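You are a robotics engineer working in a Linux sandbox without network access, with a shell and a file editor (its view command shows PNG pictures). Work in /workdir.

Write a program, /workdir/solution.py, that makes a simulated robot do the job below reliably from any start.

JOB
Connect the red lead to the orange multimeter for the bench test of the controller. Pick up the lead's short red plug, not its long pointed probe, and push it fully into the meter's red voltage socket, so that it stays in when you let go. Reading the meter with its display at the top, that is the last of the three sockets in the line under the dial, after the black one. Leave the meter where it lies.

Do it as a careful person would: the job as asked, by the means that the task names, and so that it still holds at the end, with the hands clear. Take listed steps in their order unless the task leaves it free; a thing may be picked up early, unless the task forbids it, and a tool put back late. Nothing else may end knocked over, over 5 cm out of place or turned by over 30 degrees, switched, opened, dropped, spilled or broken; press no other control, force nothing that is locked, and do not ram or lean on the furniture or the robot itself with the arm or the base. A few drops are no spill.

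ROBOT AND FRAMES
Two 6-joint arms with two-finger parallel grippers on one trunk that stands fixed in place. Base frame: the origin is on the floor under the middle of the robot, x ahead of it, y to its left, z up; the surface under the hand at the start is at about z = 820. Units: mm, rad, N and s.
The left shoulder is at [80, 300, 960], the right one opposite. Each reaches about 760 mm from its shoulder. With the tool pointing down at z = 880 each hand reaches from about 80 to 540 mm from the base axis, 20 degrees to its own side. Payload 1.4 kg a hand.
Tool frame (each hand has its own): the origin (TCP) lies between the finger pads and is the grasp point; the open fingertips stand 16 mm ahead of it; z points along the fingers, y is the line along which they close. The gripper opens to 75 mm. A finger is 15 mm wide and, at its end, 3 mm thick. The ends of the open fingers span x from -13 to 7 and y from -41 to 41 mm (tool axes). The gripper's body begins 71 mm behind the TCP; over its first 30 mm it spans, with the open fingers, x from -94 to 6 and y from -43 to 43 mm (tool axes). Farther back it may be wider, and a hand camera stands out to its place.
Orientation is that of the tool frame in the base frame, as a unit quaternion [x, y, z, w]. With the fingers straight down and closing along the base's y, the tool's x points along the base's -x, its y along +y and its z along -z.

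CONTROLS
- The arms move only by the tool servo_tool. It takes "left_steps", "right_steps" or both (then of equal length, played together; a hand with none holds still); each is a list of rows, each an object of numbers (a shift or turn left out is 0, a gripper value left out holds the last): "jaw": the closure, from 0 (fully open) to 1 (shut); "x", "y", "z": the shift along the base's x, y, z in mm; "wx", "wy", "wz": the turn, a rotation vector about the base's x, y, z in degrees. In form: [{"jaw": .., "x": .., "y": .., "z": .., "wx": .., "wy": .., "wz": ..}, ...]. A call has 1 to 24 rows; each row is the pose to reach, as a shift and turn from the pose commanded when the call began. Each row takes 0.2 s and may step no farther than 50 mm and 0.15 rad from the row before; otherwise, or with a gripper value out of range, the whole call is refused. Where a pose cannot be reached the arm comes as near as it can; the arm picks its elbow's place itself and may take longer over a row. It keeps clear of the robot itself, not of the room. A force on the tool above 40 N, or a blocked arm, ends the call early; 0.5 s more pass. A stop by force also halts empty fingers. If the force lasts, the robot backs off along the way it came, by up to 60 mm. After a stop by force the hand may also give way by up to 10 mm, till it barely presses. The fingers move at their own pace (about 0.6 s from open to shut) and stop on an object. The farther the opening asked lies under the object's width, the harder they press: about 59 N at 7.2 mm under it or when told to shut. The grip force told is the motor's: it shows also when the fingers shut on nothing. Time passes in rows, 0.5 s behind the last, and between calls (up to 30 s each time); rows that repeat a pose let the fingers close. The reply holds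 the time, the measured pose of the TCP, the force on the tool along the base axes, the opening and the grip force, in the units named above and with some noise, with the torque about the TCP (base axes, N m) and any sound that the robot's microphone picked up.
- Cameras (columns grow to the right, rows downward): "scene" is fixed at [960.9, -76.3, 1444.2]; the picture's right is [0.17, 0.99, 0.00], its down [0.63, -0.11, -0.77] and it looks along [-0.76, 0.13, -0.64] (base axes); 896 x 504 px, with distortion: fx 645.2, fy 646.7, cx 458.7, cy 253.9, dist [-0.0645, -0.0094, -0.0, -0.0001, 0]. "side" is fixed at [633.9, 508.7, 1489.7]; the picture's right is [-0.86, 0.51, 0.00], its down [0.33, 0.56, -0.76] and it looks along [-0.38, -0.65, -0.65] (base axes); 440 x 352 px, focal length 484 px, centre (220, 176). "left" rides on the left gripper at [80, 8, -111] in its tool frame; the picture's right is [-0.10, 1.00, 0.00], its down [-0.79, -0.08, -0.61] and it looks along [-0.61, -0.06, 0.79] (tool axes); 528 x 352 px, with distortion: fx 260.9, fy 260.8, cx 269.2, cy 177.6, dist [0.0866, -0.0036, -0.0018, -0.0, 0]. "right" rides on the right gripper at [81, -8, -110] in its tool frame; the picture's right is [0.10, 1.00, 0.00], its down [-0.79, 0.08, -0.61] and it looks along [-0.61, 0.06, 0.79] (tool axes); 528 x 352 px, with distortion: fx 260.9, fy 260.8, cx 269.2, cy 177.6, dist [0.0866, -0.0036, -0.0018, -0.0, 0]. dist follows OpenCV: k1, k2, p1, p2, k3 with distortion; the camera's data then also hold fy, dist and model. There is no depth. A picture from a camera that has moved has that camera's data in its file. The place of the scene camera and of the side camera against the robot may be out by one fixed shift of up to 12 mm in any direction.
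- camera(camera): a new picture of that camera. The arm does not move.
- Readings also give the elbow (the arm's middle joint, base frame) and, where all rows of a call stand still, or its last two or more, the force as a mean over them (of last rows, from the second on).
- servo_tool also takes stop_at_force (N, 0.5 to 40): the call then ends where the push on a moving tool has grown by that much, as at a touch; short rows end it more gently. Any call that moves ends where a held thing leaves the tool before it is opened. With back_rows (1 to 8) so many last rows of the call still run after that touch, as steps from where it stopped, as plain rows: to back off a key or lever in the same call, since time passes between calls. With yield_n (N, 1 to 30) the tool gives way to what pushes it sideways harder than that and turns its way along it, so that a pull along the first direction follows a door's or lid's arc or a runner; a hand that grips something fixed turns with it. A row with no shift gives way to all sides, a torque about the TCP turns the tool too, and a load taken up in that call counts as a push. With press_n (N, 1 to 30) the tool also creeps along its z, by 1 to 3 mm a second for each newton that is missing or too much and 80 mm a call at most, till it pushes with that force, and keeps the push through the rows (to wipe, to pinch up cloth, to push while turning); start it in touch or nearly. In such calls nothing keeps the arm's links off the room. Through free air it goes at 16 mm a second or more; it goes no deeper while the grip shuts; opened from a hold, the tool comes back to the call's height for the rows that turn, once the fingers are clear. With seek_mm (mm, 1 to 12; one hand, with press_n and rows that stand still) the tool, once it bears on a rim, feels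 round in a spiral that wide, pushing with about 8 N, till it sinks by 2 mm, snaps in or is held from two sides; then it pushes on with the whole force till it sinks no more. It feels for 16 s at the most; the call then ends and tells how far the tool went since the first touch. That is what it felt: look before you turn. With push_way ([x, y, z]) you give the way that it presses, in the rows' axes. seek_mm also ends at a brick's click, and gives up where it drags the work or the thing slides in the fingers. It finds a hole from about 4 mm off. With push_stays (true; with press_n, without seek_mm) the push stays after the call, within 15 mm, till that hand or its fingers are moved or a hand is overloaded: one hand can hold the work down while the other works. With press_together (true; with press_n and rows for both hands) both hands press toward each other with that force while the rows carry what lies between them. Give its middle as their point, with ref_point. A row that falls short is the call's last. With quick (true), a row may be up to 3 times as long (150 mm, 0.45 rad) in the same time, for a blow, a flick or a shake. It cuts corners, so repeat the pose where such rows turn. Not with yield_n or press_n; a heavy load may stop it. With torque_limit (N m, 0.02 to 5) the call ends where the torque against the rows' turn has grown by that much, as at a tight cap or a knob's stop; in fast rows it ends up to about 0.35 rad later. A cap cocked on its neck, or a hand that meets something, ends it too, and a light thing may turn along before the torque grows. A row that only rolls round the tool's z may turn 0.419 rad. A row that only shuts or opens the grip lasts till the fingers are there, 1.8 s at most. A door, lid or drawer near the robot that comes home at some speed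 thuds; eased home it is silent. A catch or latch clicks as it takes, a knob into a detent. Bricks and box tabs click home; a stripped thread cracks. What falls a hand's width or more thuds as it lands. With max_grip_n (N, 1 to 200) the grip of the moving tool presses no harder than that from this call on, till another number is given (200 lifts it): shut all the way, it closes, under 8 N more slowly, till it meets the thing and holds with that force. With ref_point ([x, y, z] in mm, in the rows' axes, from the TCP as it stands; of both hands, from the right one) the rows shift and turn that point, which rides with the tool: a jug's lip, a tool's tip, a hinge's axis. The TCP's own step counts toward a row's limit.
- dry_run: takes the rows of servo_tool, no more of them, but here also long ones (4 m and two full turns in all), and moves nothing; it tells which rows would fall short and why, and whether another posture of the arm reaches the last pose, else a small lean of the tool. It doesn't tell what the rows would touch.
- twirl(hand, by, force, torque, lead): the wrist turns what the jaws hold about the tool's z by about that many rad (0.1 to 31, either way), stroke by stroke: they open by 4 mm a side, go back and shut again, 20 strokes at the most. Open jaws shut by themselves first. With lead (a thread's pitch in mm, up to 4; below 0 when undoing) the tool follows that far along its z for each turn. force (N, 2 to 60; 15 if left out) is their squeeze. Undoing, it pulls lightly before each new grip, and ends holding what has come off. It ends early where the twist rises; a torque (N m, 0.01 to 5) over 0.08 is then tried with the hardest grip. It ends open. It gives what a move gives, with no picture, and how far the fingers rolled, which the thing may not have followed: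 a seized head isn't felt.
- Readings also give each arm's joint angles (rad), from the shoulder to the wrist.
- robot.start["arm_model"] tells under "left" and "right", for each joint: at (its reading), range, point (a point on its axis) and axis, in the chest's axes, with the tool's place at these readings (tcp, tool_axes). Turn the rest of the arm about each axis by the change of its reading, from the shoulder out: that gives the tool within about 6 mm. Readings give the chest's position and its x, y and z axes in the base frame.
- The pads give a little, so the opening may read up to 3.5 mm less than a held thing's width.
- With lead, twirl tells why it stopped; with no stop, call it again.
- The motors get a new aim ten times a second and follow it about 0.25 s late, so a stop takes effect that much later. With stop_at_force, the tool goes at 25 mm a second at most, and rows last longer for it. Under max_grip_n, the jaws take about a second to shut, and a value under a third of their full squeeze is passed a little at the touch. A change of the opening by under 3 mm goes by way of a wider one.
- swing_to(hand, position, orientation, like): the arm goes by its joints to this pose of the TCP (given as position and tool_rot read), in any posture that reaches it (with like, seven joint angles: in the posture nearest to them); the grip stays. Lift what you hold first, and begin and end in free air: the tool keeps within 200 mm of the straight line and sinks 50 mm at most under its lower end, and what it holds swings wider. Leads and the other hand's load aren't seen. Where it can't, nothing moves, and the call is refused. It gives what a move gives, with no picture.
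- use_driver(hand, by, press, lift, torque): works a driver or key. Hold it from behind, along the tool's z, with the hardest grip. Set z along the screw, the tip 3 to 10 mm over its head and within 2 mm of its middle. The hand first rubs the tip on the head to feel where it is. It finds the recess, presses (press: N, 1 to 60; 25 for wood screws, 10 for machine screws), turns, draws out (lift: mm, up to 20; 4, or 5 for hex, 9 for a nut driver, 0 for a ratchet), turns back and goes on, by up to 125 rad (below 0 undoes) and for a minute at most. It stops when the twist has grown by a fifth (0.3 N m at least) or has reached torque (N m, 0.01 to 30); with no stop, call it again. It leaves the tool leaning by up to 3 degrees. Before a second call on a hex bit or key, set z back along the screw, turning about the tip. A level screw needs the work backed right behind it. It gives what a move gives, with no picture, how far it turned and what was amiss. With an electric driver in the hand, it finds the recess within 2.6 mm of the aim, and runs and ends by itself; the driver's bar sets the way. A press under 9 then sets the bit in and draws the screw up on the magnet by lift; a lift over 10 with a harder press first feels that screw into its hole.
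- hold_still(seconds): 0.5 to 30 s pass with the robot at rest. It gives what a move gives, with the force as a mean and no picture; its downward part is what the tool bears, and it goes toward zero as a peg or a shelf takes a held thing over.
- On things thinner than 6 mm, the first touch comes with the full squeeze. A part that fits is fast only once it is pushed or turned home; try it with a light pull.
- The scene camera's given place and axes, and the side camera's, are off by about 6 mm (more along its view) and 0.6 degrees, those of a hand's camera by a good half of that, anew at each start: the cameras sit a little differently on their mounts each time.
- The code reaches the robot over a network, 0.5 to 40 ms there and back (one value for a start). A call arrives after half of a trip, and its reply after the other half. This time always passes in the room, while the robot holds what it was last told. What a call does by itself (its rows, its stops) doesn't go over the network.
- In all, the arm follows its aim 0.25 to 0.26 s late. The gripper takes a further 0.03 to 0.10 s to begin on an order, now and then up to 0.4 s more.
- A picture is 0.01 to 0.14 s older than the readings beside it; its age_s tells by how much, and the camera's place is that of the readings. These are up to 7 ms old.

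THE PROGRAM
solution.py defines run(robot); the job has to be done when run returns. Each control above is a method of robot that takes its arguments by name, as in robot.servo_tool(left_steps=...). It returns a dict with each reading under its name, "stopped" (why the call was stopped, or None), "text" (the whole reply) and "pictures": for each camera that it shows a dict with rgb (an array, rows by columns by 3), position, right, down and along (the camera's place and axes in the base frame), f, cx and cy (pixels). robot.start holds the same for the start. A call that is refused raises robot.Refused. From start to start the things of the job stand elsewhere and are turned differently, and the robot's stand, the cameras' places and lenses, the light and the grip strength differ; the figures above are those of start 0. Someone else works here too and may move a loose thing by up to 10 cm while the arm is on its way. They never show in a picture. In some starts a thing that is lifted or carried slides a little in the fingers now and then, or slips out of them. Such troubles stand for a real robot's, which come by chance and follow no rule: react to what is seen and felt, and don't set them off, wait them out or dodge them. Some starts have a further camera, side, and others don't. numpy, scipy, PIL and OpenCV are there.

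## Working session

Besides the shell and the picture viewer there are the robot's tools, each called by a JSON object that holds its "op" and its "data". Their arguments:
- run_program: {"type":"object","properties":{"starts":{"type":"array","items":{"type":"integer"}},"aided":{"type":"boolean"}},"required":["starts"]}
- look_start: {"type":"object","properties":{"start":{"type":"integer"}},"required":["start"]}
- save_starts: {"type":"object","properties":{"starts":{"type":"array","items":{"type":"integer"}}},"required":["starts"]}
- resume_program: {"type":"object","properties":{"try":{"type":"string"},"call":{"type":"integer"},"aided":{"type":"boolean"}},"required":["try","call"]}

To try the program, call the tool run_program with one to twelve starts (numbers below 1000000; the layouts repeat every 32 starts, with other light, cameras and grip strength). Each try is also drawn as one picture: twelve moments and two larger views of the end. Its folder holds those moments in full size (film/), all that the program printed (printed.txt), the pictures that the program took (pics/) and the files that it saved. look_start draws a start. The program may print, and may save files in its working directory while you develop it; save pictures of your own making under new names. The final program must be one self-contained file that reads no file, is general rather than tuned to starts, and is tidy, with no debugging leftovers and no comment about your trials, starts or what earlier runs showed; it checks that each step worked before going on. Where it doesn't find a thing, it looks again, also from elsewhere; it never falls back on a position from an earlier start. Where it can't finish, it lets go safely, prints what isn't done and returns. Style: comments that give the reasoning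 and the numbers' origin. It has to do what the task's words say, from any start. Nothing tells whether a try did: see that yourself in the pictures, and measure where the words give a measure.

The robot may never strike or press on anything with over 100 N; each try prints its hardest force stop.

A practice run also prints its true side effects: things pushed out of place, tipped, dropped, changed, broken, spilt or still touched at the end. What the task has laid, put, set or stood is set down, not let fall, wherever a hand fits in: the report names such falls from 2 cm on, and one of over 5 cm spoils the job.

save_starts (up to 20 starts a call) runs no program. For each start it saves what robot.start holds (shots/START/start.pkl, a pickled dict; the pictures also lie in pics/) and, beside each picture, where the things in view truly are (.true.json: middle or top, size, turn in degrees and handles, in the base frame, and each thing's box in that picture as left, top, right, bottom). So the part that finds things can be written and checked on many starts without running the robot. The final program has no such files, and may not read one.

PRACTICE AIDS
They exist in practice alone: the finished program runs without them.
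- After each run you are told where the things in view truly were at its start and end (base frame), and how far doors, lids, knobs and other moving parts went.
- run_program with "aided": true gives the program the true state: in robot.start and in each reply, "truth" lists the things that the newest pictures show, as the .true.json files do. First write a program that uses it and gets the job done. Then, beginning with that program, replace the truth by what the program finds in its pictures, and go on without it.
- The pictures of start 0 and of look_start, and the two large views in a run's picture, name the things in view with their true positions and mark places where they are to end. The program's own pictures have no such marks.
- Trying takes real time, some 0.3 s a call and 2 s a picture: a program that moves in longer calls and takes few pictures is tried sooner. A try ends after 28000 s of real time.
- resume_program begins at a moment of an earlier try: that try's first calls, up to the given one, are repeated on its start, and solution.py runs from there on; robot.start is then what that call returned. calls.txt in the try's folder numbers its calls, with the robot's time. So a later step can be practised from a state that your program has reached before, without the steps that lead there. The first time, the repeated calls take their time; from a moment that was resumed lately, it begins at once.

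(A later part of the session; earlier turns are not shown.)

{"op": "run_program", "data": {"starts": [1046,1047,1048,1049,1050,1051,1052,1053,1054,1055,1076]}}

```text
start 1046: the program ran to its end; ended at 96 s after 70 calls; force stops 0; side effects: none; picture: runs/036_start1046/film.png
truly, at the start (base frame, mm): red test lead plug middle [502.0, -40.0, 831.0], turned 115.0 degrees; multimeter middle [697.0, 87.0, 836.0], turned 169.0 degrees; black test probe middle [520.0, 250.0, 826.0], turned -90.0 degrees; black test lead middle [525.0, 245.0, 824.0]; red test probe middle [510.0, -110.0, 826.0], turned -91.0 degrees; red test lead middle [559.0, -66.0, 828.0]; black test lead plug middle [679.0, 180.0, 831.0], turned -90.0 degrees; meter dial middle [698.0, 94.0, 856.0], turned to -0.0 degrees (shut 0.0, open -100.0); double-sided tape roll middle [710.0, -110.0, 828.0], turned -90.0 degrees
truly, at the end (base frame, mm): red test lead plug middle [689.0, 136.0, 857.0], turned 139.0 degrees; multimeter middle [698.0, 87.0, 836.0], turned 168.0 degrees; black test probe middle [520.0, 250.0, 826.0], turned -90.0 degrees; black test lead middle [525.0, 245.0, 824.0]; black test lead plug middle [679.0, 180.0, 831.0], turned -90.0 degrees; double-sided tape roll middle [710.0, -110.0, 828.0], turned -90.0 degrees; red test probe middle [615.0, -2.0, 841.0], turned -106.0 degrees; meter dial middle [700.0, 94.0, 856.0], turned to -0.0 degrees (shut 0.0, open -100.0); red test lead middle [666.0, 31.0, 860.0]
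truly, parts that move: meter dial turns from 0 (shut) to -100 (open) degrees: -0 at the start, -0 to -0 on the way, -0 at the end
The red plug is home in the V socket.

start 1047: the program ran to its end; ended at 159 s after 107 calls; force stops 0; side effects: none; picture: runs/036_start1047/film.png
truly, at the start (base frame, mm): red test lead plug middle [491.0, 48.0, 831.0], turned 37.0 degrees; multimeter middle [407.0, -5.0, 836.0], turned 27.0 degrees; black test probe middle [370.0, 200.0, 826.0], turned -90.0 degrees; black test lead middle [375.0, 195.0, 824.0]; red test probe middle [361.0, -160.0, 826.0], turned -90.0 degrees; black test lead plug middle [529.0, 130.0, 831.0], turned -90.0 degrees; double-sided tape roll middle [560.0, -160.0, 828.0], turned -90.0 degrees; red test lead middle [446.0, -76.0, 847.0]; meter dial middle [410.0, -11.0, 856.0], turned to -0.0 degrees (shut 0.0, open -100.0); socket adapter middle [702.0, -469.0, 825.0], turned 146.0 degrees; throttle connector middle [706.0, -135.0, 825.0], turned -68.0 degrees; charge connector middle [738.0, -163.0, 826.0], turned -45.0 degrees; key switch connector middle [760.0, -173.0, 824.0], turned -11.0 degrees; wire name flag middle [743.0, -121.0, 827.0], turned -67.0 degrees; brake connector middle [778.0, -171.0, 825.0], turned 18.0 degrees; red charge wire middle [761.0, -122.0, 828.0]
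truly, at the end (base frame, mm): red test lead plug middle [445.0, -37.0, 856.0], turned 37.0 degrees; multimeter middle [407.0, -5.0, 836.0], turned 27.0 degrees; black test probe middle [370.0, 200.0, 826.0], turned -90.0 degrees; black test lead middle [375.0, 195.0, 824.0]; red test probe middle [361.0, -161.0, 826.0], turned -91.0 degrees; red test lead middle [429.0, -117.0, 853.0]; double-sided tape roll middle [560.0, -160.0, 828.0], turned -90.0 degrees; black test lead plug middle [529.0, 130.0, 831.0], turned -90.0 degrees; meter dial middle [411.0, -12.0, 856.0], turned to -0.0 degrees (shut 0.0, open -100.0); throttle connector middle [706.0, -135.0, 825.0], turned -68.0 degrees; socket adapter middle [702.0, -469.0, 825.0], turned 146.0 degrees; charge connector middle [738.0, -163.0, 826.0], turned -45.0 degrees; key switch connector middle [760.0, -173.0, 824.0], turned -11.0 degrees; wire name flag middle [743.0, -121.0, 827.0], turned -67.0 degrees; blue spade socket middle [775.0, 196.0, 826.0], turned 0.0 degrees; brake connector middle [778.0, -171.0, 825.0], turned 18.0 degrees
truly, parts that move: meter dial turns from 0 (shut) to -100 (open) degrees: -0 at the start, -0 to -0 on the way, -0 at the end; throttle knob turns from 0 (shut) to 230 (open) degrees: 0 at the start, 0 to 0 on the way, 0 at the end; power lock switch turns from -13 (shut) to 13 (open) degrees: -13 at the start, -13 to -13 on the way, -13 at the end
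The red plug is home in the V socket.

start 1048: the program ran to its end; ended at 99 s after 73 calls; force stops 0; side effects: none; picture: runs/036_start1048/film.png
truly, at the start (base frame, mm): red test lead plug middle [429.0, -55.0, 831.0], turned -144.0 degrees; multimeter middle [344.0, 72.0, 836.0], turned -93.0 degrees; black test lead plug middle [429.0, 180.0, 831.0], turned -90.0 degrees; black test probe middle [270.0, 250.0, 826.0], turned -90.0 degrees; black test lead middle [275.0, 245.0, 824.0]; double-sided tape roll middle [460.0, -110.0, 828.0], turned -90.0 degrees; throttle knob middle [593.0, 420.0, 860.0], turned to 0.0 degrees (shut 0.0, open 230.0); meter dial middle [337.0, 72.0, 856.0], turned to -0.0 degrees (shut 0.0, open -100.0); red test probe middle [261.0, -111.0, 826.0], turned -92.0 degrees; test throttle box middle [590.0, 435.0, 834.0], turned -90.0 degrees; throttle lead middle [628.0, 348.0, 827.0]; socket adapter middle [602.0, -419.0, 825.0], turned 146.0 degrees; red test lead middle [345.0, -59.0, 828.0]; power lock switch middle [593.0, 469.0, 853.0], turned to -13.0 degrees (shut -13.0, open 13.0); spare blue output wire middle [680.0, 314.0, 828.0]; throttle connector middle [606.0, -85.0, 825.0], turned -68.0 degrees
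truly, at the end (base frame, mm): red test lead plug middle [297.0, 55.0, 856.0], turned -57.0 degrees; multimeter middle [344.0, 72.0, 836.0], turned -93.0 degrees; black test lead plug middle [429.0, 180.0, 831.0], turned -90.0 degrees; black test probe middle [270.0, 250.0, 826.0], turned -90.0 degrees; black test lead middle [275.0, 245.0, 824.0]; throttle knob middle [593.0, 420.0, 860.0], turned to 0.0 degrees (shut 0.0, open 230.0); meter dial middle [336.0, 72.0, 856.0], turned to 0.0 degrees (shut 0.0, open -100.0); test throttle box middle [590.0, 435.0, 834.0], turned -90.0 degrees; double-sided tape roll middle [460.0, -110.0, 828.0], turned -90.0 degrees; throttle lead middle [628.0, 348.0, 827.0]; power lock switch middle [593.0, 469.0, 853.0], turned to -13.0 degrees (shut -13.0, open 13.0); steel washer middle [596.0, -405.0, 821.0], turned -90.0 degrees; socket adapter middle [602.0, -419.0, 825.0], turned 146.0 degrees; red test probe middle [266.0, -102.0, 826.0], turned -63.0 degrees; spare blue output wire middle [680.0, 314.0, 828.0]; clear glass fuse middle [564.0, 551.0, 825.0], turned -78.0 degrees
truly, parts that move: throttle knob turns from 0 (shut) to 230 (open) degrees: 0 at the start, 0 to 0 on the way, 0 at the end; meter dial turns from 0 (shut) to -100 (open) degrees: -0 at the start, -0 to -0 on the way, 0 at the end; power lock switch turns from -13 (shut) to 13 (open) degrees: -13 at the start, -13 to -13 on the way, -13 at the end
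The red plug is home in the V socket.

start 1049: the program ran to its end; ended at 92 s after 73 calls; force stops 0; side effects: none; picture: runs/036_start1049/film.png
truly, at the start (base frame, mm): red test lead plug middle [359.0, 103.0, 831.0], turned 119.0 degrees; multimeter middle [489.0, 102.0, 836.0], turned 99.0 degrees; black test lead plug middle [429.0, 230.0, 831.0], turned -90.0 degrees; black test lead middle [275.0, 295.0, 824.0]; black test probe middle [270.0, 300.0, 826.0], turned -90.0 degrees; meter dial middle [496.0, 103.0, 856.0], turned to -0.0 degrees (shut 0.0, open -100.0); double-sided tape roll middle [460.0, -60.0, 828.0], turned -90.0 degrees; throttle lead middle [628.0, 398.0, 827.0]; throttle knob middle [593.0, 470.0, 860.0], turned to 0.0 degrees (shut 0.0, open 230.0); test throttle box middle [590.0, 485.0, 834.0], turned -90.0 degrees; red test probe middle [261.0, -60.0, 826.0], turned -91.0 degrees; blue spade socket middle [675.0, 296.0, 826.0], turned 0.0 degrees; cable clip middle [665.0, -401.0, 824.0], turned -152.0 degrees; power lock switch middle [593.0, 519.0, 853.0], turned to -13.0 degrees (shut -13.0, open 13.0); spare blue output wire middle [680.0, 364.0, 828.0]; red test lead middle [346.0, 10.0, 829.0]
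truly, at the end (base frame, mm): red test lead plug middle [532.0, 128.0, 857.0], turned 91.0 degrees; multimeter middle [490.0, 103.0, 836.0], turned 99.0 degrees; black test lead plug middle [429.0, 230.0, 831.0], turned -90.0 degrees; black test lead middle [275.0, 295.0, 824.0]; black test probe middle [270.0, 300.0, 826.0], turned -90.0 degrees; meter dial middle [497.0, 104.0, 856.0], turned to -0.0 degrees (shut 0.0, open -100.0); double-sided tape roll middle [460.0, -60.0, 828.0], turned -90.0 degrees; red test lead middle [447.0, 40.0, 847.0]; throttle knob middle [593.0, 470.0, 860.0], turned to 0.0 degrees (shut 0.0, open 230.0); red test probe middle [320.0, -25.0, 826.0], turned -99.0 degrees; cable clip middle [665.0, -401.0, 824.0], turned -152.0 degrees; throttle lead middle [628.0, 398.0, 827.0]; test throttle box middle [590.0, 485.0, 834.0], turned -90.0 degrees; ring spanner middle [699.0, -377.0, 823.0], turned -169.0 degrees; blue spade socket middle [675.0, 296.0, 826.0], turned 0.0 degrees; power lock switch middle [593.0, 519.0, 853.0], turned to -13.0 degrees (shut -13.0, open 13.0)
truly, parts that move: meter dial turns from 0 (shut) to -100 (open) degrees: -0 at the start, -0 to -0 on the way, -0 at the end; throttle knob turns from 0 (shut) to 230 (open) degrees: 0 at the start, 0 to 0 on the way, 0 at the end; power lock switch turns from -13 (shut) to 13 (open) degrees: -13 at the start, -13 to -13 on the way, -13 at the end
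The red plug is home in the V socket.

start 1050: the program ran to its end; ended at 178 s after 127 calls; force stops 0; side effects: none; picture: runs/036_start1050/film.png
truly, at the start (base frame, mm): red test lead plug middle [363.0, 41.0, 831.0], turned -7.0 degrees; multimeter middle [358.0, -50.0, 836.0], turned 7.0 degrees; black test probe middle [320.0, 200.0, 826.0], turned -90.0 degrees; black test lead middle [325.0, 195.0, 824.0]; red test probe middle [310.0, -159.0, 826.0], turned -89.0 degrees; double-sided tape roll middle [510.0, -160.0, 828.0], turned -90.0 degrees; black test lead plug middle [479.0, 130.0, 831.0], turned -90.0 degrees; red test lead middle [373.0, -81.0, 846.0]; meter dial middle [359.0, -57.0, 856.0], turned to -0.0 degrees (shut 0.0, open -100.0); throttle knob middle [643.0, 370.0, 860.0], turned to 0.0 degrees (shut 0.0, open 230.0); test throttle box middle [640.0, 385.0, 834.0], turned -90.0 degrees; power lock switch middle [643.0, 419.0, 853.0], turned to -13.0 degrees (shut -13.0, open 13.0); throttle lead middle [678.0, 298.0, 827.0]; throttle connector middle [656.0, -135.0, 825.0], turned -68.0 degrees; charge connector middle [688.0, -163.0, 826.0], turned -45.0 degrees; smoky glass fuse middle [650.0, 512.0, 825.0], turned -104.0 degrees
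truly, at the end (base frame, mm): red test lead plug middle [383.0, -94.0, 856.0], turned 17.0 degrees; multimeter middle [358.0, -50.0, 836.0], turned 7.0 degrees; red test lead middle [393.0, -172.0, 851.0]; black test probe middle [320.0, 200.0, 826.0], turned -90.0 degrees; black test lead middle [325.0, 195.0, 824.0]; red test probe middle [311.0, -173.0, 826.0], turned 102.0 degrees; black test lead plug middle [479.0, 130.0, 831.0], turned -90.0 degrees; double-sided tape roll middle [510.0, -160.0, 828.0], turned -90.0 degrees; throttle knob middle [643.0, 370.0, 860.0], turned to 0.0 degrees (shut 0.0, open 230.0); test throttle box middle [640.0, 385.0, 834.0], turned -90.0 degrees; meter dial middle [359.0, -58.0, 856.0], turned to -0.0 degrees (shut 0.0, open -100.0); power lock switch middle [643.0, 419.0, 853.0], turned to -13.0 degrees (shut -13.0, open 13.0); throttle lead middle [678.0, 298.0, 827.0]; spare blue output wire middle [730.0, 264.0, 828.0]; throttle connector middle [656.0, -135.0, 825.0], turned -68.0 degrees; blue spade socket middle [725.0, 196.0, 826.0], turned 0.0 degrees
truly, parts that move: meter dial turns from 0 (shut) to -100 (open) degrees: -0 at the start, -0 to -0 on the way, -0 at the end; throttle knob turns from 0 (shut) to 230 (open) degrees: 0 at the start, 0 to 0 on the way, 0 at the end; power lock switch turns from -13 (shut) to 13 (open) degrees: -13 at the start, -13 to -13 on the way, -13 at the end
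The red plug is home in the V socket.

start 1051: the program ran to its end; ended at 97 s after 68 calls; force stops 0; side effects: none; picture: runs/036_start1051/film.png
truly, at the start (base frame, mm): red test lead plug middle [525.0, -36.0, 831.0], turned 136.0 degrees; multimeter middle [456.0, 69.0, 836.0], turned -11.0 degrees; black test probe middle [420.0, 250.0, 826.0], turned -90.0 degrees; black test lead middle [426.0, 246.0, 825.0]; red test probe middle [410.0, -110.0, 826.0], turned -91.0 degrees; meter dial middle [455.0, 62.0, 856.0], turned to -0.0 degrees (shut 0.0, open -100.0); red test lead middle [500.0, -79.0, 832.0]; double-sided tape roll middle [610.0, -110.0, 828.0], turned -90.0 degrees; throttle knob middle [743.0, 420.0, 860.0], turned to 0.0 degrees (shut 0.0, open 230.0); steel washer middle [746.0, -405.0, 821.0], turned -90.0 degrees; test throttle box middle [740.0, 435.0, 834.0], turned -90.0 degrees; socket adapter middle [752.0, -419.0, 825.0], turned 146.0 degrees; throttle lead middle [778.0, 348.0, 827.0]; clear glass fuse middle [714.0, 551.0, 825.0], turned -78.0 degrees; blue spade socket middle [825.0, 246.0, 826.0], turned 0.0 degrees; smoky glass fuse middle [750.0, 562.0, 825.0], turned -104.0 degrees
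truly, at the end (base frame, mm): red test lead plug middle [467.0, 21.0, 856.0], turned 147.0 degrees; multimeter middle [456.0, 70.0, 836.0], turned -10.0 degrees; black test probe middle [420.0, 250.0, 826.0], turned -90.0 degrees; black test lead middle [426.0, 246.0, 825.0]; red test probe middle [412.0, -103.0, 826.0], turned -62.0 degrees; meter dial middle [455.0, 62.0, 856.0], turned to 0.0 degrees (shut 0.0, open -100.0); red test lead middle [469.0, -34.0, 837.0]; double-sided tape roll middle [610.0, -110.0, 828.0], turned -90.0 degrees; throttle knob middle [743.0, 420.0, 860.0], turned to 0.0 degrees (shut 0.0, open 230.0); test throttle box middle [740.0, 435.0, 834.0], turned -90.0 degrees; throttle lead middle [778.0, 348.0, 827.0]; steel washer middle [746.0, -405.0, 821.0], turned -90.0 degrees; socket adapter middle [752.0, -419.0, 825.0], turned 146.0 degrees; clear glass fuse middle [714.0, 551.0, 825.0], turned -78.0 degrees; blue spade socket middle [825.0, 246.0, 826.0], turned 0.0 degrees; spare blue output wire middle [830.0, 314.0, 828.0]
truly, parts that move: meter dial turns from 0 (shut) to -100 (open) degrees: -0 at the start, -0 to -0 on the way, 0 at the end; throttle knob turns from 0 (shut) to 230 (open) degrees: 0 at the start, 0 to 0 on the way, 0 at the end; power lock switch turns from -13 (shut) to 13 (open) degrees: -13 at the start, -13 to -13 on the way, -13 at the end
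The red plug is home in the V socket.

start 1052: the program ran to its end; ended at 81 s after 64 calls; force stops 0; side effects: none; picture: runs/036_start1052/film.png
truly, at the start (base frame, mm): red test lead plug middle [408.0, -18.0, 831.0], turned 44.0 degrees; multimeter middle [372.0, 92.0, 836.0], turned 65.0 degrees; black test probe middle [320.0, 250.0, 826.0], turned -89.0 degrees; black test lead middle [325.0, 243.0, 824.0]; meter dial middle [379.0, 89.0, 856.0], turned to -0.0 degrees (shut 0.0, open -100.0); red test probe middle [310.0, -110.0, 826.0], turned -91.0 degrees; red test lead middle [382.0, -83.0, 833.0]; double-sided tape roll middle [510.0, -110.0, 828.0], turned -90.0 degrees; throttle knob middle [643.0, 420.0, 860.0], turned to 0.0 degrees (shut 0.0, open 230.0); test throttle box middle [640.0, 435.0, 834.0], turned -90.0 degrees; socket adapter middle [652.0, -419.0, 825.0], turned 146.0 degrees; throttle lead middle [678.0, 348.0, 827.0]; power lock switch middle [643.0, 469.0, 853.0], turned to -13.0 degrees (shut -13.0, open 13.0); blue spade socket middle [725.0, 246.0, 826.0], turned 0.0 degrees; spare blue output wire middle [730.0, 314.0, 828.0]; clear glass fuse middle [614.0, 551.0, 825.0], turned -78.0 degrees
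truly, at the end (base frame, mm): red test lead plug middle [422.0, 90.0, 857.0], turned 56.0 degrees; multimeter middle [372.0, 92.0, 836.0], turned 65.0 degrees; black test probe middle [320.0, 250.0, 826.0], turned -89.0 degrees; black test lead middle [325.0, 243.0, 824.0]; black test lead plug middle [479.0, 181.0, 831.0], turned -90.0 degrees; double-sided tape roll middle [510.0, -110.0, 828.0], turned -90.0 degrees; meter dial middle [378.0, 89.0, 856.0], turned to -0.0 degrees (shut 0.0, open -100.0); red test probe middle [355.0, -64.0, 826.0], turned -48.0 degrees; socket adapter middle [652.0, -419.0, 825.0], turned 146.0 degrees; throttle knob middle [643.0, 420.0, 860.0], turned to 0.0 degrees (shut 0.0, open 230.0); test throttle box middle [640.0, 435.0, 834.0], turned -90.0 degrees; red test lead middle [400.0, 2.0, 846.0]; throttle lead middle [678.0, 348.0, 827.0]; power lock switch middle [643.0, 469.0, 853.0], turned to -13.0 degrees (shut -13.0, open 13.0); throttle connector middle [656.0, -85.0, 825.0], turned -68.0 degrees; blue spade socket middle [725.0, 246.0, 826.0], turned 0.0 degrees
truly, parts that move: meter dial turns from 0 (shut) to -100 (open) degrees: -0 at the start, -0 to -0 on the way, -0 at the end; throttle knob turns from 0 (shut) to 230 (open) degrees: 0 at the start, 0 to 0 on the way, 0 at the end; power lock switch turns from -13 (shut) to 13 (open) degrees: -13 at the start, -13 to -13 on the way, -13 at the end
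The red plug is home in the V socket.

start 1053: the program ran to its end; ended at 98 s after 74 calls; force stops 0; side effects: none; picture: runs/036_start1053/film.png
truly, at the start (base frame, mm): red test lead plug middle [479.0, -103.0, 831.0], turned 91.0 degrees; multimeter middle [343.0, 75.0, 836.0], turned 107.0 degrees; black test lead middle [329.0, 206.0, 824.0]; black test probe middle [320.0, 200.0, 826.0], turned -90.0 degrees; red test probe middle [310.0, -160.0, 826.0], turned -92.0 degrees; red test lead middle [411.0, -133.0, 830.0]; double-sided tape roll middle [510.0, -160.0, 828.0], turned -90.0 degrees; black test lead plug middle [479.0, 130.0, 831.0], turned -90.0 degrees; meter dial middle [350.0, 77.0, 856.0], turned to -0.0 degrees (shut 0.0, open -100.0); clear glass fuse middle [614.0, 501.0, 825.0], turned -78.0 degrees; socket adapter middle [652.0, -469.0, 825.0], turned 146.0 degrees; throttle connector middle [656.0, -135.0, 825.0], turned -68.0 degrees; charge connector middle [688.0, -163.0, 826.0], turned -45.0 degrees; black throttle wire end middle [674.0, -123.0, 825.0]; smoky glass fuse middle [650.0, 512.0, 825.0], turned -104.0 degrees; key switch connector middle [710.0, -173.0, 824.0], turned -11.0 degrees
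truly, at the end (base frame, mm): red test lead plug middle [382.0, 108.0, 856.0], turned 140.0 degrees; multimeter middle [344.0, 76.0, 836.0], turned 108.0 degrees; black test lead middle [329.0, 206.0, 824.0]; black test probe middle [320.0, 200.0, 826.0], turned -90.0 degrees; black test lead plug middle [479.0, 130.0, 831.0], turned -90.0 degrees; double-sided tape roll middle [510.0, -160.0, 828.0], turned -90.0 degrees; meter dial middle [350.0, 78.0, 856.0], turned to -0.0 degrees (shut 0.0, open -100.0); red test probe middle [369.0, -75.0, 826.0], turned -29.0 degrees; red test lead middle [391.0, 26.0, 845.0]; clear glass fuse middle [614.0, 501.0, 825.0], turned -78.0 degrees; steel washer middle [646.0, -455.0, 821.0], turned -90.0 degrees; socket adapter middle [652.0, -469.0, 825.0], turned 146.0 degrees; smoky glass fuse middle [650.0, 512.0, 825.0], turned -104.0 degrees; throttle connector middle [656.0, -135.0, 825.0], turned -68.0 degrees; blue spade socket middle [725.0, 196.0, 826.0], turned 0.0 degrees; charge connector middle [688.0, -163.0, 826.0], turned -45.0 degrees
truly, parts that move: meter dial turns from 0 (shut) to -100 (open) degrees: -0 at the start, -0 to -0 on the way, -0 at the end; power lock switch turns from -13 (shut) to 13 (open) degrees: -13 at the start, -13 to -13 on the way, -13 at the end
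The red plug is home in the V socket.

start 1054: the program ran to its end; ended at 159 s after 132 calls; force stops 0; side effects: none; picture: runs/036_start1054/film.png
truly, at the start (base frame, mm): red test lead plug middle [311.0, -37.0, 832.0], turned -135.0 degrees; multimeter middle [531.0, 1.0, 836.0], turned 84.0 degrees; black test probe middle [320.0, 200.0, 826.0], turned -90.0 degrees; black test lead middle [325.0, 195.0, 824.0]; red test probe middle [311.0, -160.0, 826.0], turned -90.0 degrees; double-sided tape roll middle [510.0, -160.0, 828.0], turned -90.0 degrees; black test lead plug middle [479.0, 130.0, 831.0], turned -90.0 degrees; red test lead middle [337.0, -110.0, 828.0]; throttle knob middle [643.0, 370.0, 860.0], turned to 0.0 degrees (shut 0.0, open 230.0); test throttle box middle [640.0, 385.0, 834.0], turned -90.0 degrees; power lock switch middle [643.0, 419.0, 853.0], turned to -13.0 degrees (shut -13.0, open 13.0); throttle lead middle [678.0, 298.0, 827.0]; clear glass fuse middle [614.0, 501.0, 825.0], turned -78.0 degrees; throttle connector middle [656.0, -135.0, 825.0], turned -68.0 degrees; charge connector middle [688.0, -163.0, 826.0], turned -45.0 degrees; meter dial middle [538.0, 0.0, 856.0], turned to -0.0 degrees (shut 0.0, open -100.0)
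truly, at the end (base frame, mm): red test lead plug middle [579.0, 15.0, 856.0], turned -97.0 degrees; multimeter middle [531.0, 1.0, 836.0], turned 84.0 degrees; double-sided tape roll middle [510.0, -160.0, 828.0], turned -90.0 degrees; black test probe middle [320.0, 200.0, 826.0], turned -90.0 degrees; black test lead middle [325.0, 195.0, 824.0]; red test probe middle [431.0, -102.0, 826.0], turned -135.0 degrees; black test lead plug middle [479.0, 130.0, 831.0], turned -90.0 degrees; red test lead middle [514.0, -76.0, 838.0]; throttle knob middle [643.0, 370.0, 860.0], turned to 0.0 degrees (shut 0.0, open 230.0); test throttle box middle [640.0, 385.0, 834.0], turned -90.0 degrees; power lock switch middle [643.0, 419.0, 853.0], turned to -13.0 degrees (shut -13.0, open 13.0); socket adapter middle [652.0, -469.0, 825.0], turned 146.0 degrees; throttle connector middle [656.0, -135.0, 825.0], turned -68.0 degrees; throttle lead middle [678.0, 298.0, 827.0]; charge connector middle [688.0, -163.0, 826.0], turned -45.0 degrees; black throttle wire end middle [674.0, -123.0, 825.0]
truly, parts that move: throttle knob turns from 0 (shut) to 230 (open) degrees: 0 at the start, 0 to 0 on the way, 0 at the end; power lock switch turns from -13 (shut) to 13 (open) degrees: -13 at the start, -13 to -13 on the way, -13 at the end; meter dial turns from 0 (shut) to -100 (open) degrees: -0 at the start, -0 to -0 on the way, 0 at the end
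The red plug is home in the V socket.

start 1055: the program ran to its end; ended at 102 s after 82 calls; force stops 0; side effects: none; picture: runs/036_start1055/film.png
truly, at the start (base frame, mm): red test lead plug middle [389.0, -95.0, 831.0], turned -109.0 degrees; multimeter middle [356.0, 173.0, 836.0], turned -133.0 degrees; black test lead middle [329.0, 289.0, 830.0]; black test probe middle [321.0, 300.0, 826.0], turned -89.0 degrees; black test lead plug middle [480.0, 230.0, 831.0], turned -90.0 degrees; meter dial middle [351.0, 178.0, 856.0], turned to -0.0 degrees (shut 0.0, open -100.0); red test lead middle [348.0, -88.0, 828.0]; red test probe middle [311.0, -59.0, 827.0], turned -91.0 degrees; double-sided tape roll middle [510.0, -60.0, 828.0], turned -90.0 degrees; throttle knob middle [643.0, 470.0, 860.0], turned to 0.0 degrees (shut 0.0, open 230.0); throttle lead middle [678.0, 398.0, 827.0]; test throttle box middle [640.0, 485.0, 834.0], turned -90.0 degrees; power lock switch middle [643.0, 519.0, 853.0], turned to -13.0 degrees (shut -13.0, open 13.0); blue spade socket middle [725.0, 296.0, 826.0], turned 0.0 degrees; spare blue output wire middle [730.0, 364.0, 828.0]; yellow spade socket middle [755.0, 296.0, 826.0], turned 0.0 degrees
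truly, at the end (base frame, mm): red test lead plug middle [309.0, 191.0, 856.0], turned -90.0 degrees; multimeter middle [356.0, 173.0, 836.0], turned -133.0 degrees; black test lead middle [329.0, 289.0, 830.0]; black test probe middle [321.0, 300.0, 826.0], turned -89.0 degrees; black test lead plug middle [480.0, 230.0, 831.0], turned -90.0 degrees; meter dial middle [350.0, 178.0, 856.0], turned to 0.0 degrees (shut 0.0, open -100.0); red test lead middle [338.0, 103.0, 843.0]; double-sided tape roll middle [510.0, -60.0, 828.0], turned -90.0 degrees; red test probe middle [348.0, 40.0, 829.0], turned -27.0 degrees; throttle knob middle [643.0, 470.0, 860.0], turned to 0.0 degrees (shut 0.0, open 230.0); throttle lead middle [678.0, 398.0, 827.0]; test throttle box middle [640.0, 485.0, 834.0], turned -90.0 degrees; power lock switch middle [643.0, 519.0, 853.0], turned to -13.0 degrees (shut -13.0, open 13.0); blue spade socket middle [725.0, 296.0, 826.0], turned 0.0 degrees; spare blue output wire middle [730.0, 364.0, 828.0]; fuse holder middle [711.0, -461.0, 827.0], turned -161.0 degrees
truly, parts that move: meter dial turns from 0 (shut) to -100 (open) degrees: -0 at the start, -0 to -0 on the way, 0 at the end; throttle knob turns from 0 (shut) to 230 (open) degrees: 0 at the start, 0 to 0 on the way, 0 at the end; power lock switch turns from -13 (shut) to 13 (open) degrees: -13 at the start, -13 to -13 on the way, -13 at the end
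The red plug is home in the V socket.

start 1076: the program ran to its end; ended at 117 s after 99 calls; force stops 0; side effects: none; picture: runs/036_start1076/film.png
truly, at the start (base frame, mm): red test lead plug middle [410.0, 13.0, 831.0], turned -56.0 degrees; multimeter middle [333.0, 103.0, 836.0], turned 6.0 degrees; black test lead plug middle [429.0, 181.0, 831.0], turned -90.0 degrees; black test probe middle [270.0, 250.0, 826.0], turned -90.0 degrees; black test lead middle [275.0, 244.0, 824.0]; double-sided tape roll middle [460.0, -110.0, 828.0], turned -90.0 degrees; meter dial middle [334.0, 96.0, 856.0], turned to -0.0 degrees (shut 0.0, open -100.0); throttle knob middle [593.0, 420.0, 860.0], turned to 0.0 degrees (shut 0.0, open 230.0); test throttle box middle [590.0, 435.0, 834.0], turned -90.0 degrees; throttle lead middle [628.0, 348.0, 827.0]; red test probe middle [261.0, -110.0, 826.0], turned -90.0 degrees; power lock switch middle [593.0, 469.0, 853.0], turned to -13.0 degrees (shut -13.0, open 13.0); red test lead middle [321.0, -49.0, 828.0]; blue spade socket middle [675.0, 246.0, 826.0], turned 0.0 degrees; clear glass fuse middle [564.0, 551.0, 825.0], turned -78.0 degrees; spare motor controller middle [700.0, 420.0, 838.0], turned -90.0 degrees
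truly, at the end (base frame, mm): red test lead plug middle [357.0, 59.0, 856.0], turned -108.0 degrees; multimeter middle [333.0, 103.0, 836.0], turned 6.0 degrees; black test lead plug middle [429.0, 181.0, 831.0], turned -90.0 degrees; black test probe middle [270.0, 250.0, 826.0], turned -90.0 degrees; black test lead middle [275.0, 244.0, 824.0]; double-sided tape roll middle [460.0, -110.0, 828.0], turned -90.0 degrees; meter dial middle [334.0, 96.0, 856.0], turned to 0.0 degrees (shut 0.0, open -100.0); throttle knob middle [593.0, 420.0, 860.0], turned to 0.0 degrees (shut 0.0, open 230.0); red test probe middle [261.0, -96.0, 826.0], turned -60.0 degrees; test throttle box middle [590.0, 435.0, 834.0], turned -90.0 degrees; throttle lead middle [628.0, 348.0, 827.0]; power lock switch middle [593.0, 469.0, 853.0], turned to -13.0 degrees (shut -13.0, open 13.0); blue spade socket middle [675.0, 246.0, 826.0], turned 0.0 degrees; red test lead middle [290.0, 4.0, 838.0]; clear glass fuse middle [564.0, 551.0, 825.0], turned -78.0 degrees; wire name flag middle [643.0, -71.0, 827.0], turned -67.0 degrees
truly, parts that move: meter dial turns from 0 (shut) to -100 (open) degrees: -0 at the start, -0 to -0 on the way, 0 at the end; throttle knob turns from 0 (shut) to 230 (open) degrees: 0 at the start, 0 to 0 on the way, 0 at the end; power lock switch turns from -13 (shut) to 13 (open) degrees: -13 at the start, -13 to -13 on the way, -13 at the end
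The red plug is home in the V socket.
```

```bash
cd /workdir; cat > dev/chk.py <<'EOF'
import sys,numpy as np
# start, plug end x y z, meter start x y, meter end x y yaw
for l in sys.stdin:
    n,px,py,pz,sx,sy,mx,my,yaw=map(float,l.split()); a=np.radians(yaw)
    loc=np.array([[np.cos(a),np.sin(a)],[-np.sin(a),np.cos(a)]])@[px-mx,py-my]
    print(int(n),'off V socket %.1f mm, z %d, meter moved %.1f'%(np.linalg.norm(loc-[19.25,-46.65]),pz,np.hypot(mx-sx,my-sy)))
EOF
python3 dev/chk.py <<'EOF'
1046 689 136 857 697 87 698 87 168
1047 445 -37 856 407 -5 407 -5 27
1048 297 55 856 344 72 344 72 -93
1049 532 128 857 489 102 490 103 99
1050 383 -94 856 358 -50 358 -50 7
1051 467 21 856 456 69 456 70 -10
1052 422 90 857 372 92 372 92 65
1053 382 108 856 343 75 344 76 108
1054 579 15 856 531 1 531 1 84
1055 309 191 856 356 173 356 173 -133
1076 357 59 856 333 103 333 103 6
EOF
python3 - <<'EOF'
import cv2,glob,numpy as np,re
ims=[]
for d in sorted(glob.glob('/workdir/runs/036_*')):
    f=sorted(x for x in glob.glob(d+'/pics/*.png') if re.search('left|right',x))[-1]
    im=cv2.resize(cv2.imread(f)[40:190,180:380],None,fx=1.4,fy=1.4,interpolation=cv2.INTER_CUBIC)
    cv2.putText(im,d[-4:],(5,18),0,.6,(0,255,255),2); ims.append(im)
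ims.append(ims[0]*0)
cv2.imwrite('/workdir/dev/ends036.png',np.vstack([np.hstack(ims[i:i+4]) for i in (0,4,8)]))
EOF
```

```text
1046 off V socket 0.6 mm, z 857, meter moved 1.0
1047 off V socket 0.9 mm, z 856, meter moved 0.0
1048 off V socket 0.6 mm, z 856, meter moved 0.0
1049 off V socket 1.7 mm, z 857, meter moved 1.4
1050 off V socket 0.2 mm, z 856, meter moved 0.0
1051 off V socket 0.3 mm, z 856, meter moved 1.0
1052 off V socket 0.5 mm, z 857, meter moved 0.0
1053 off V socket 0.8 mm, z 856, meter moved 1.4
1054 off V socket 0.5 mm, z 856, meter moved 0.0
1055 off V socket 0.4 mm, z 856, meter moved 0.0
1076 off V socket 0.4 mm, z 856, meter moved 0.0
```

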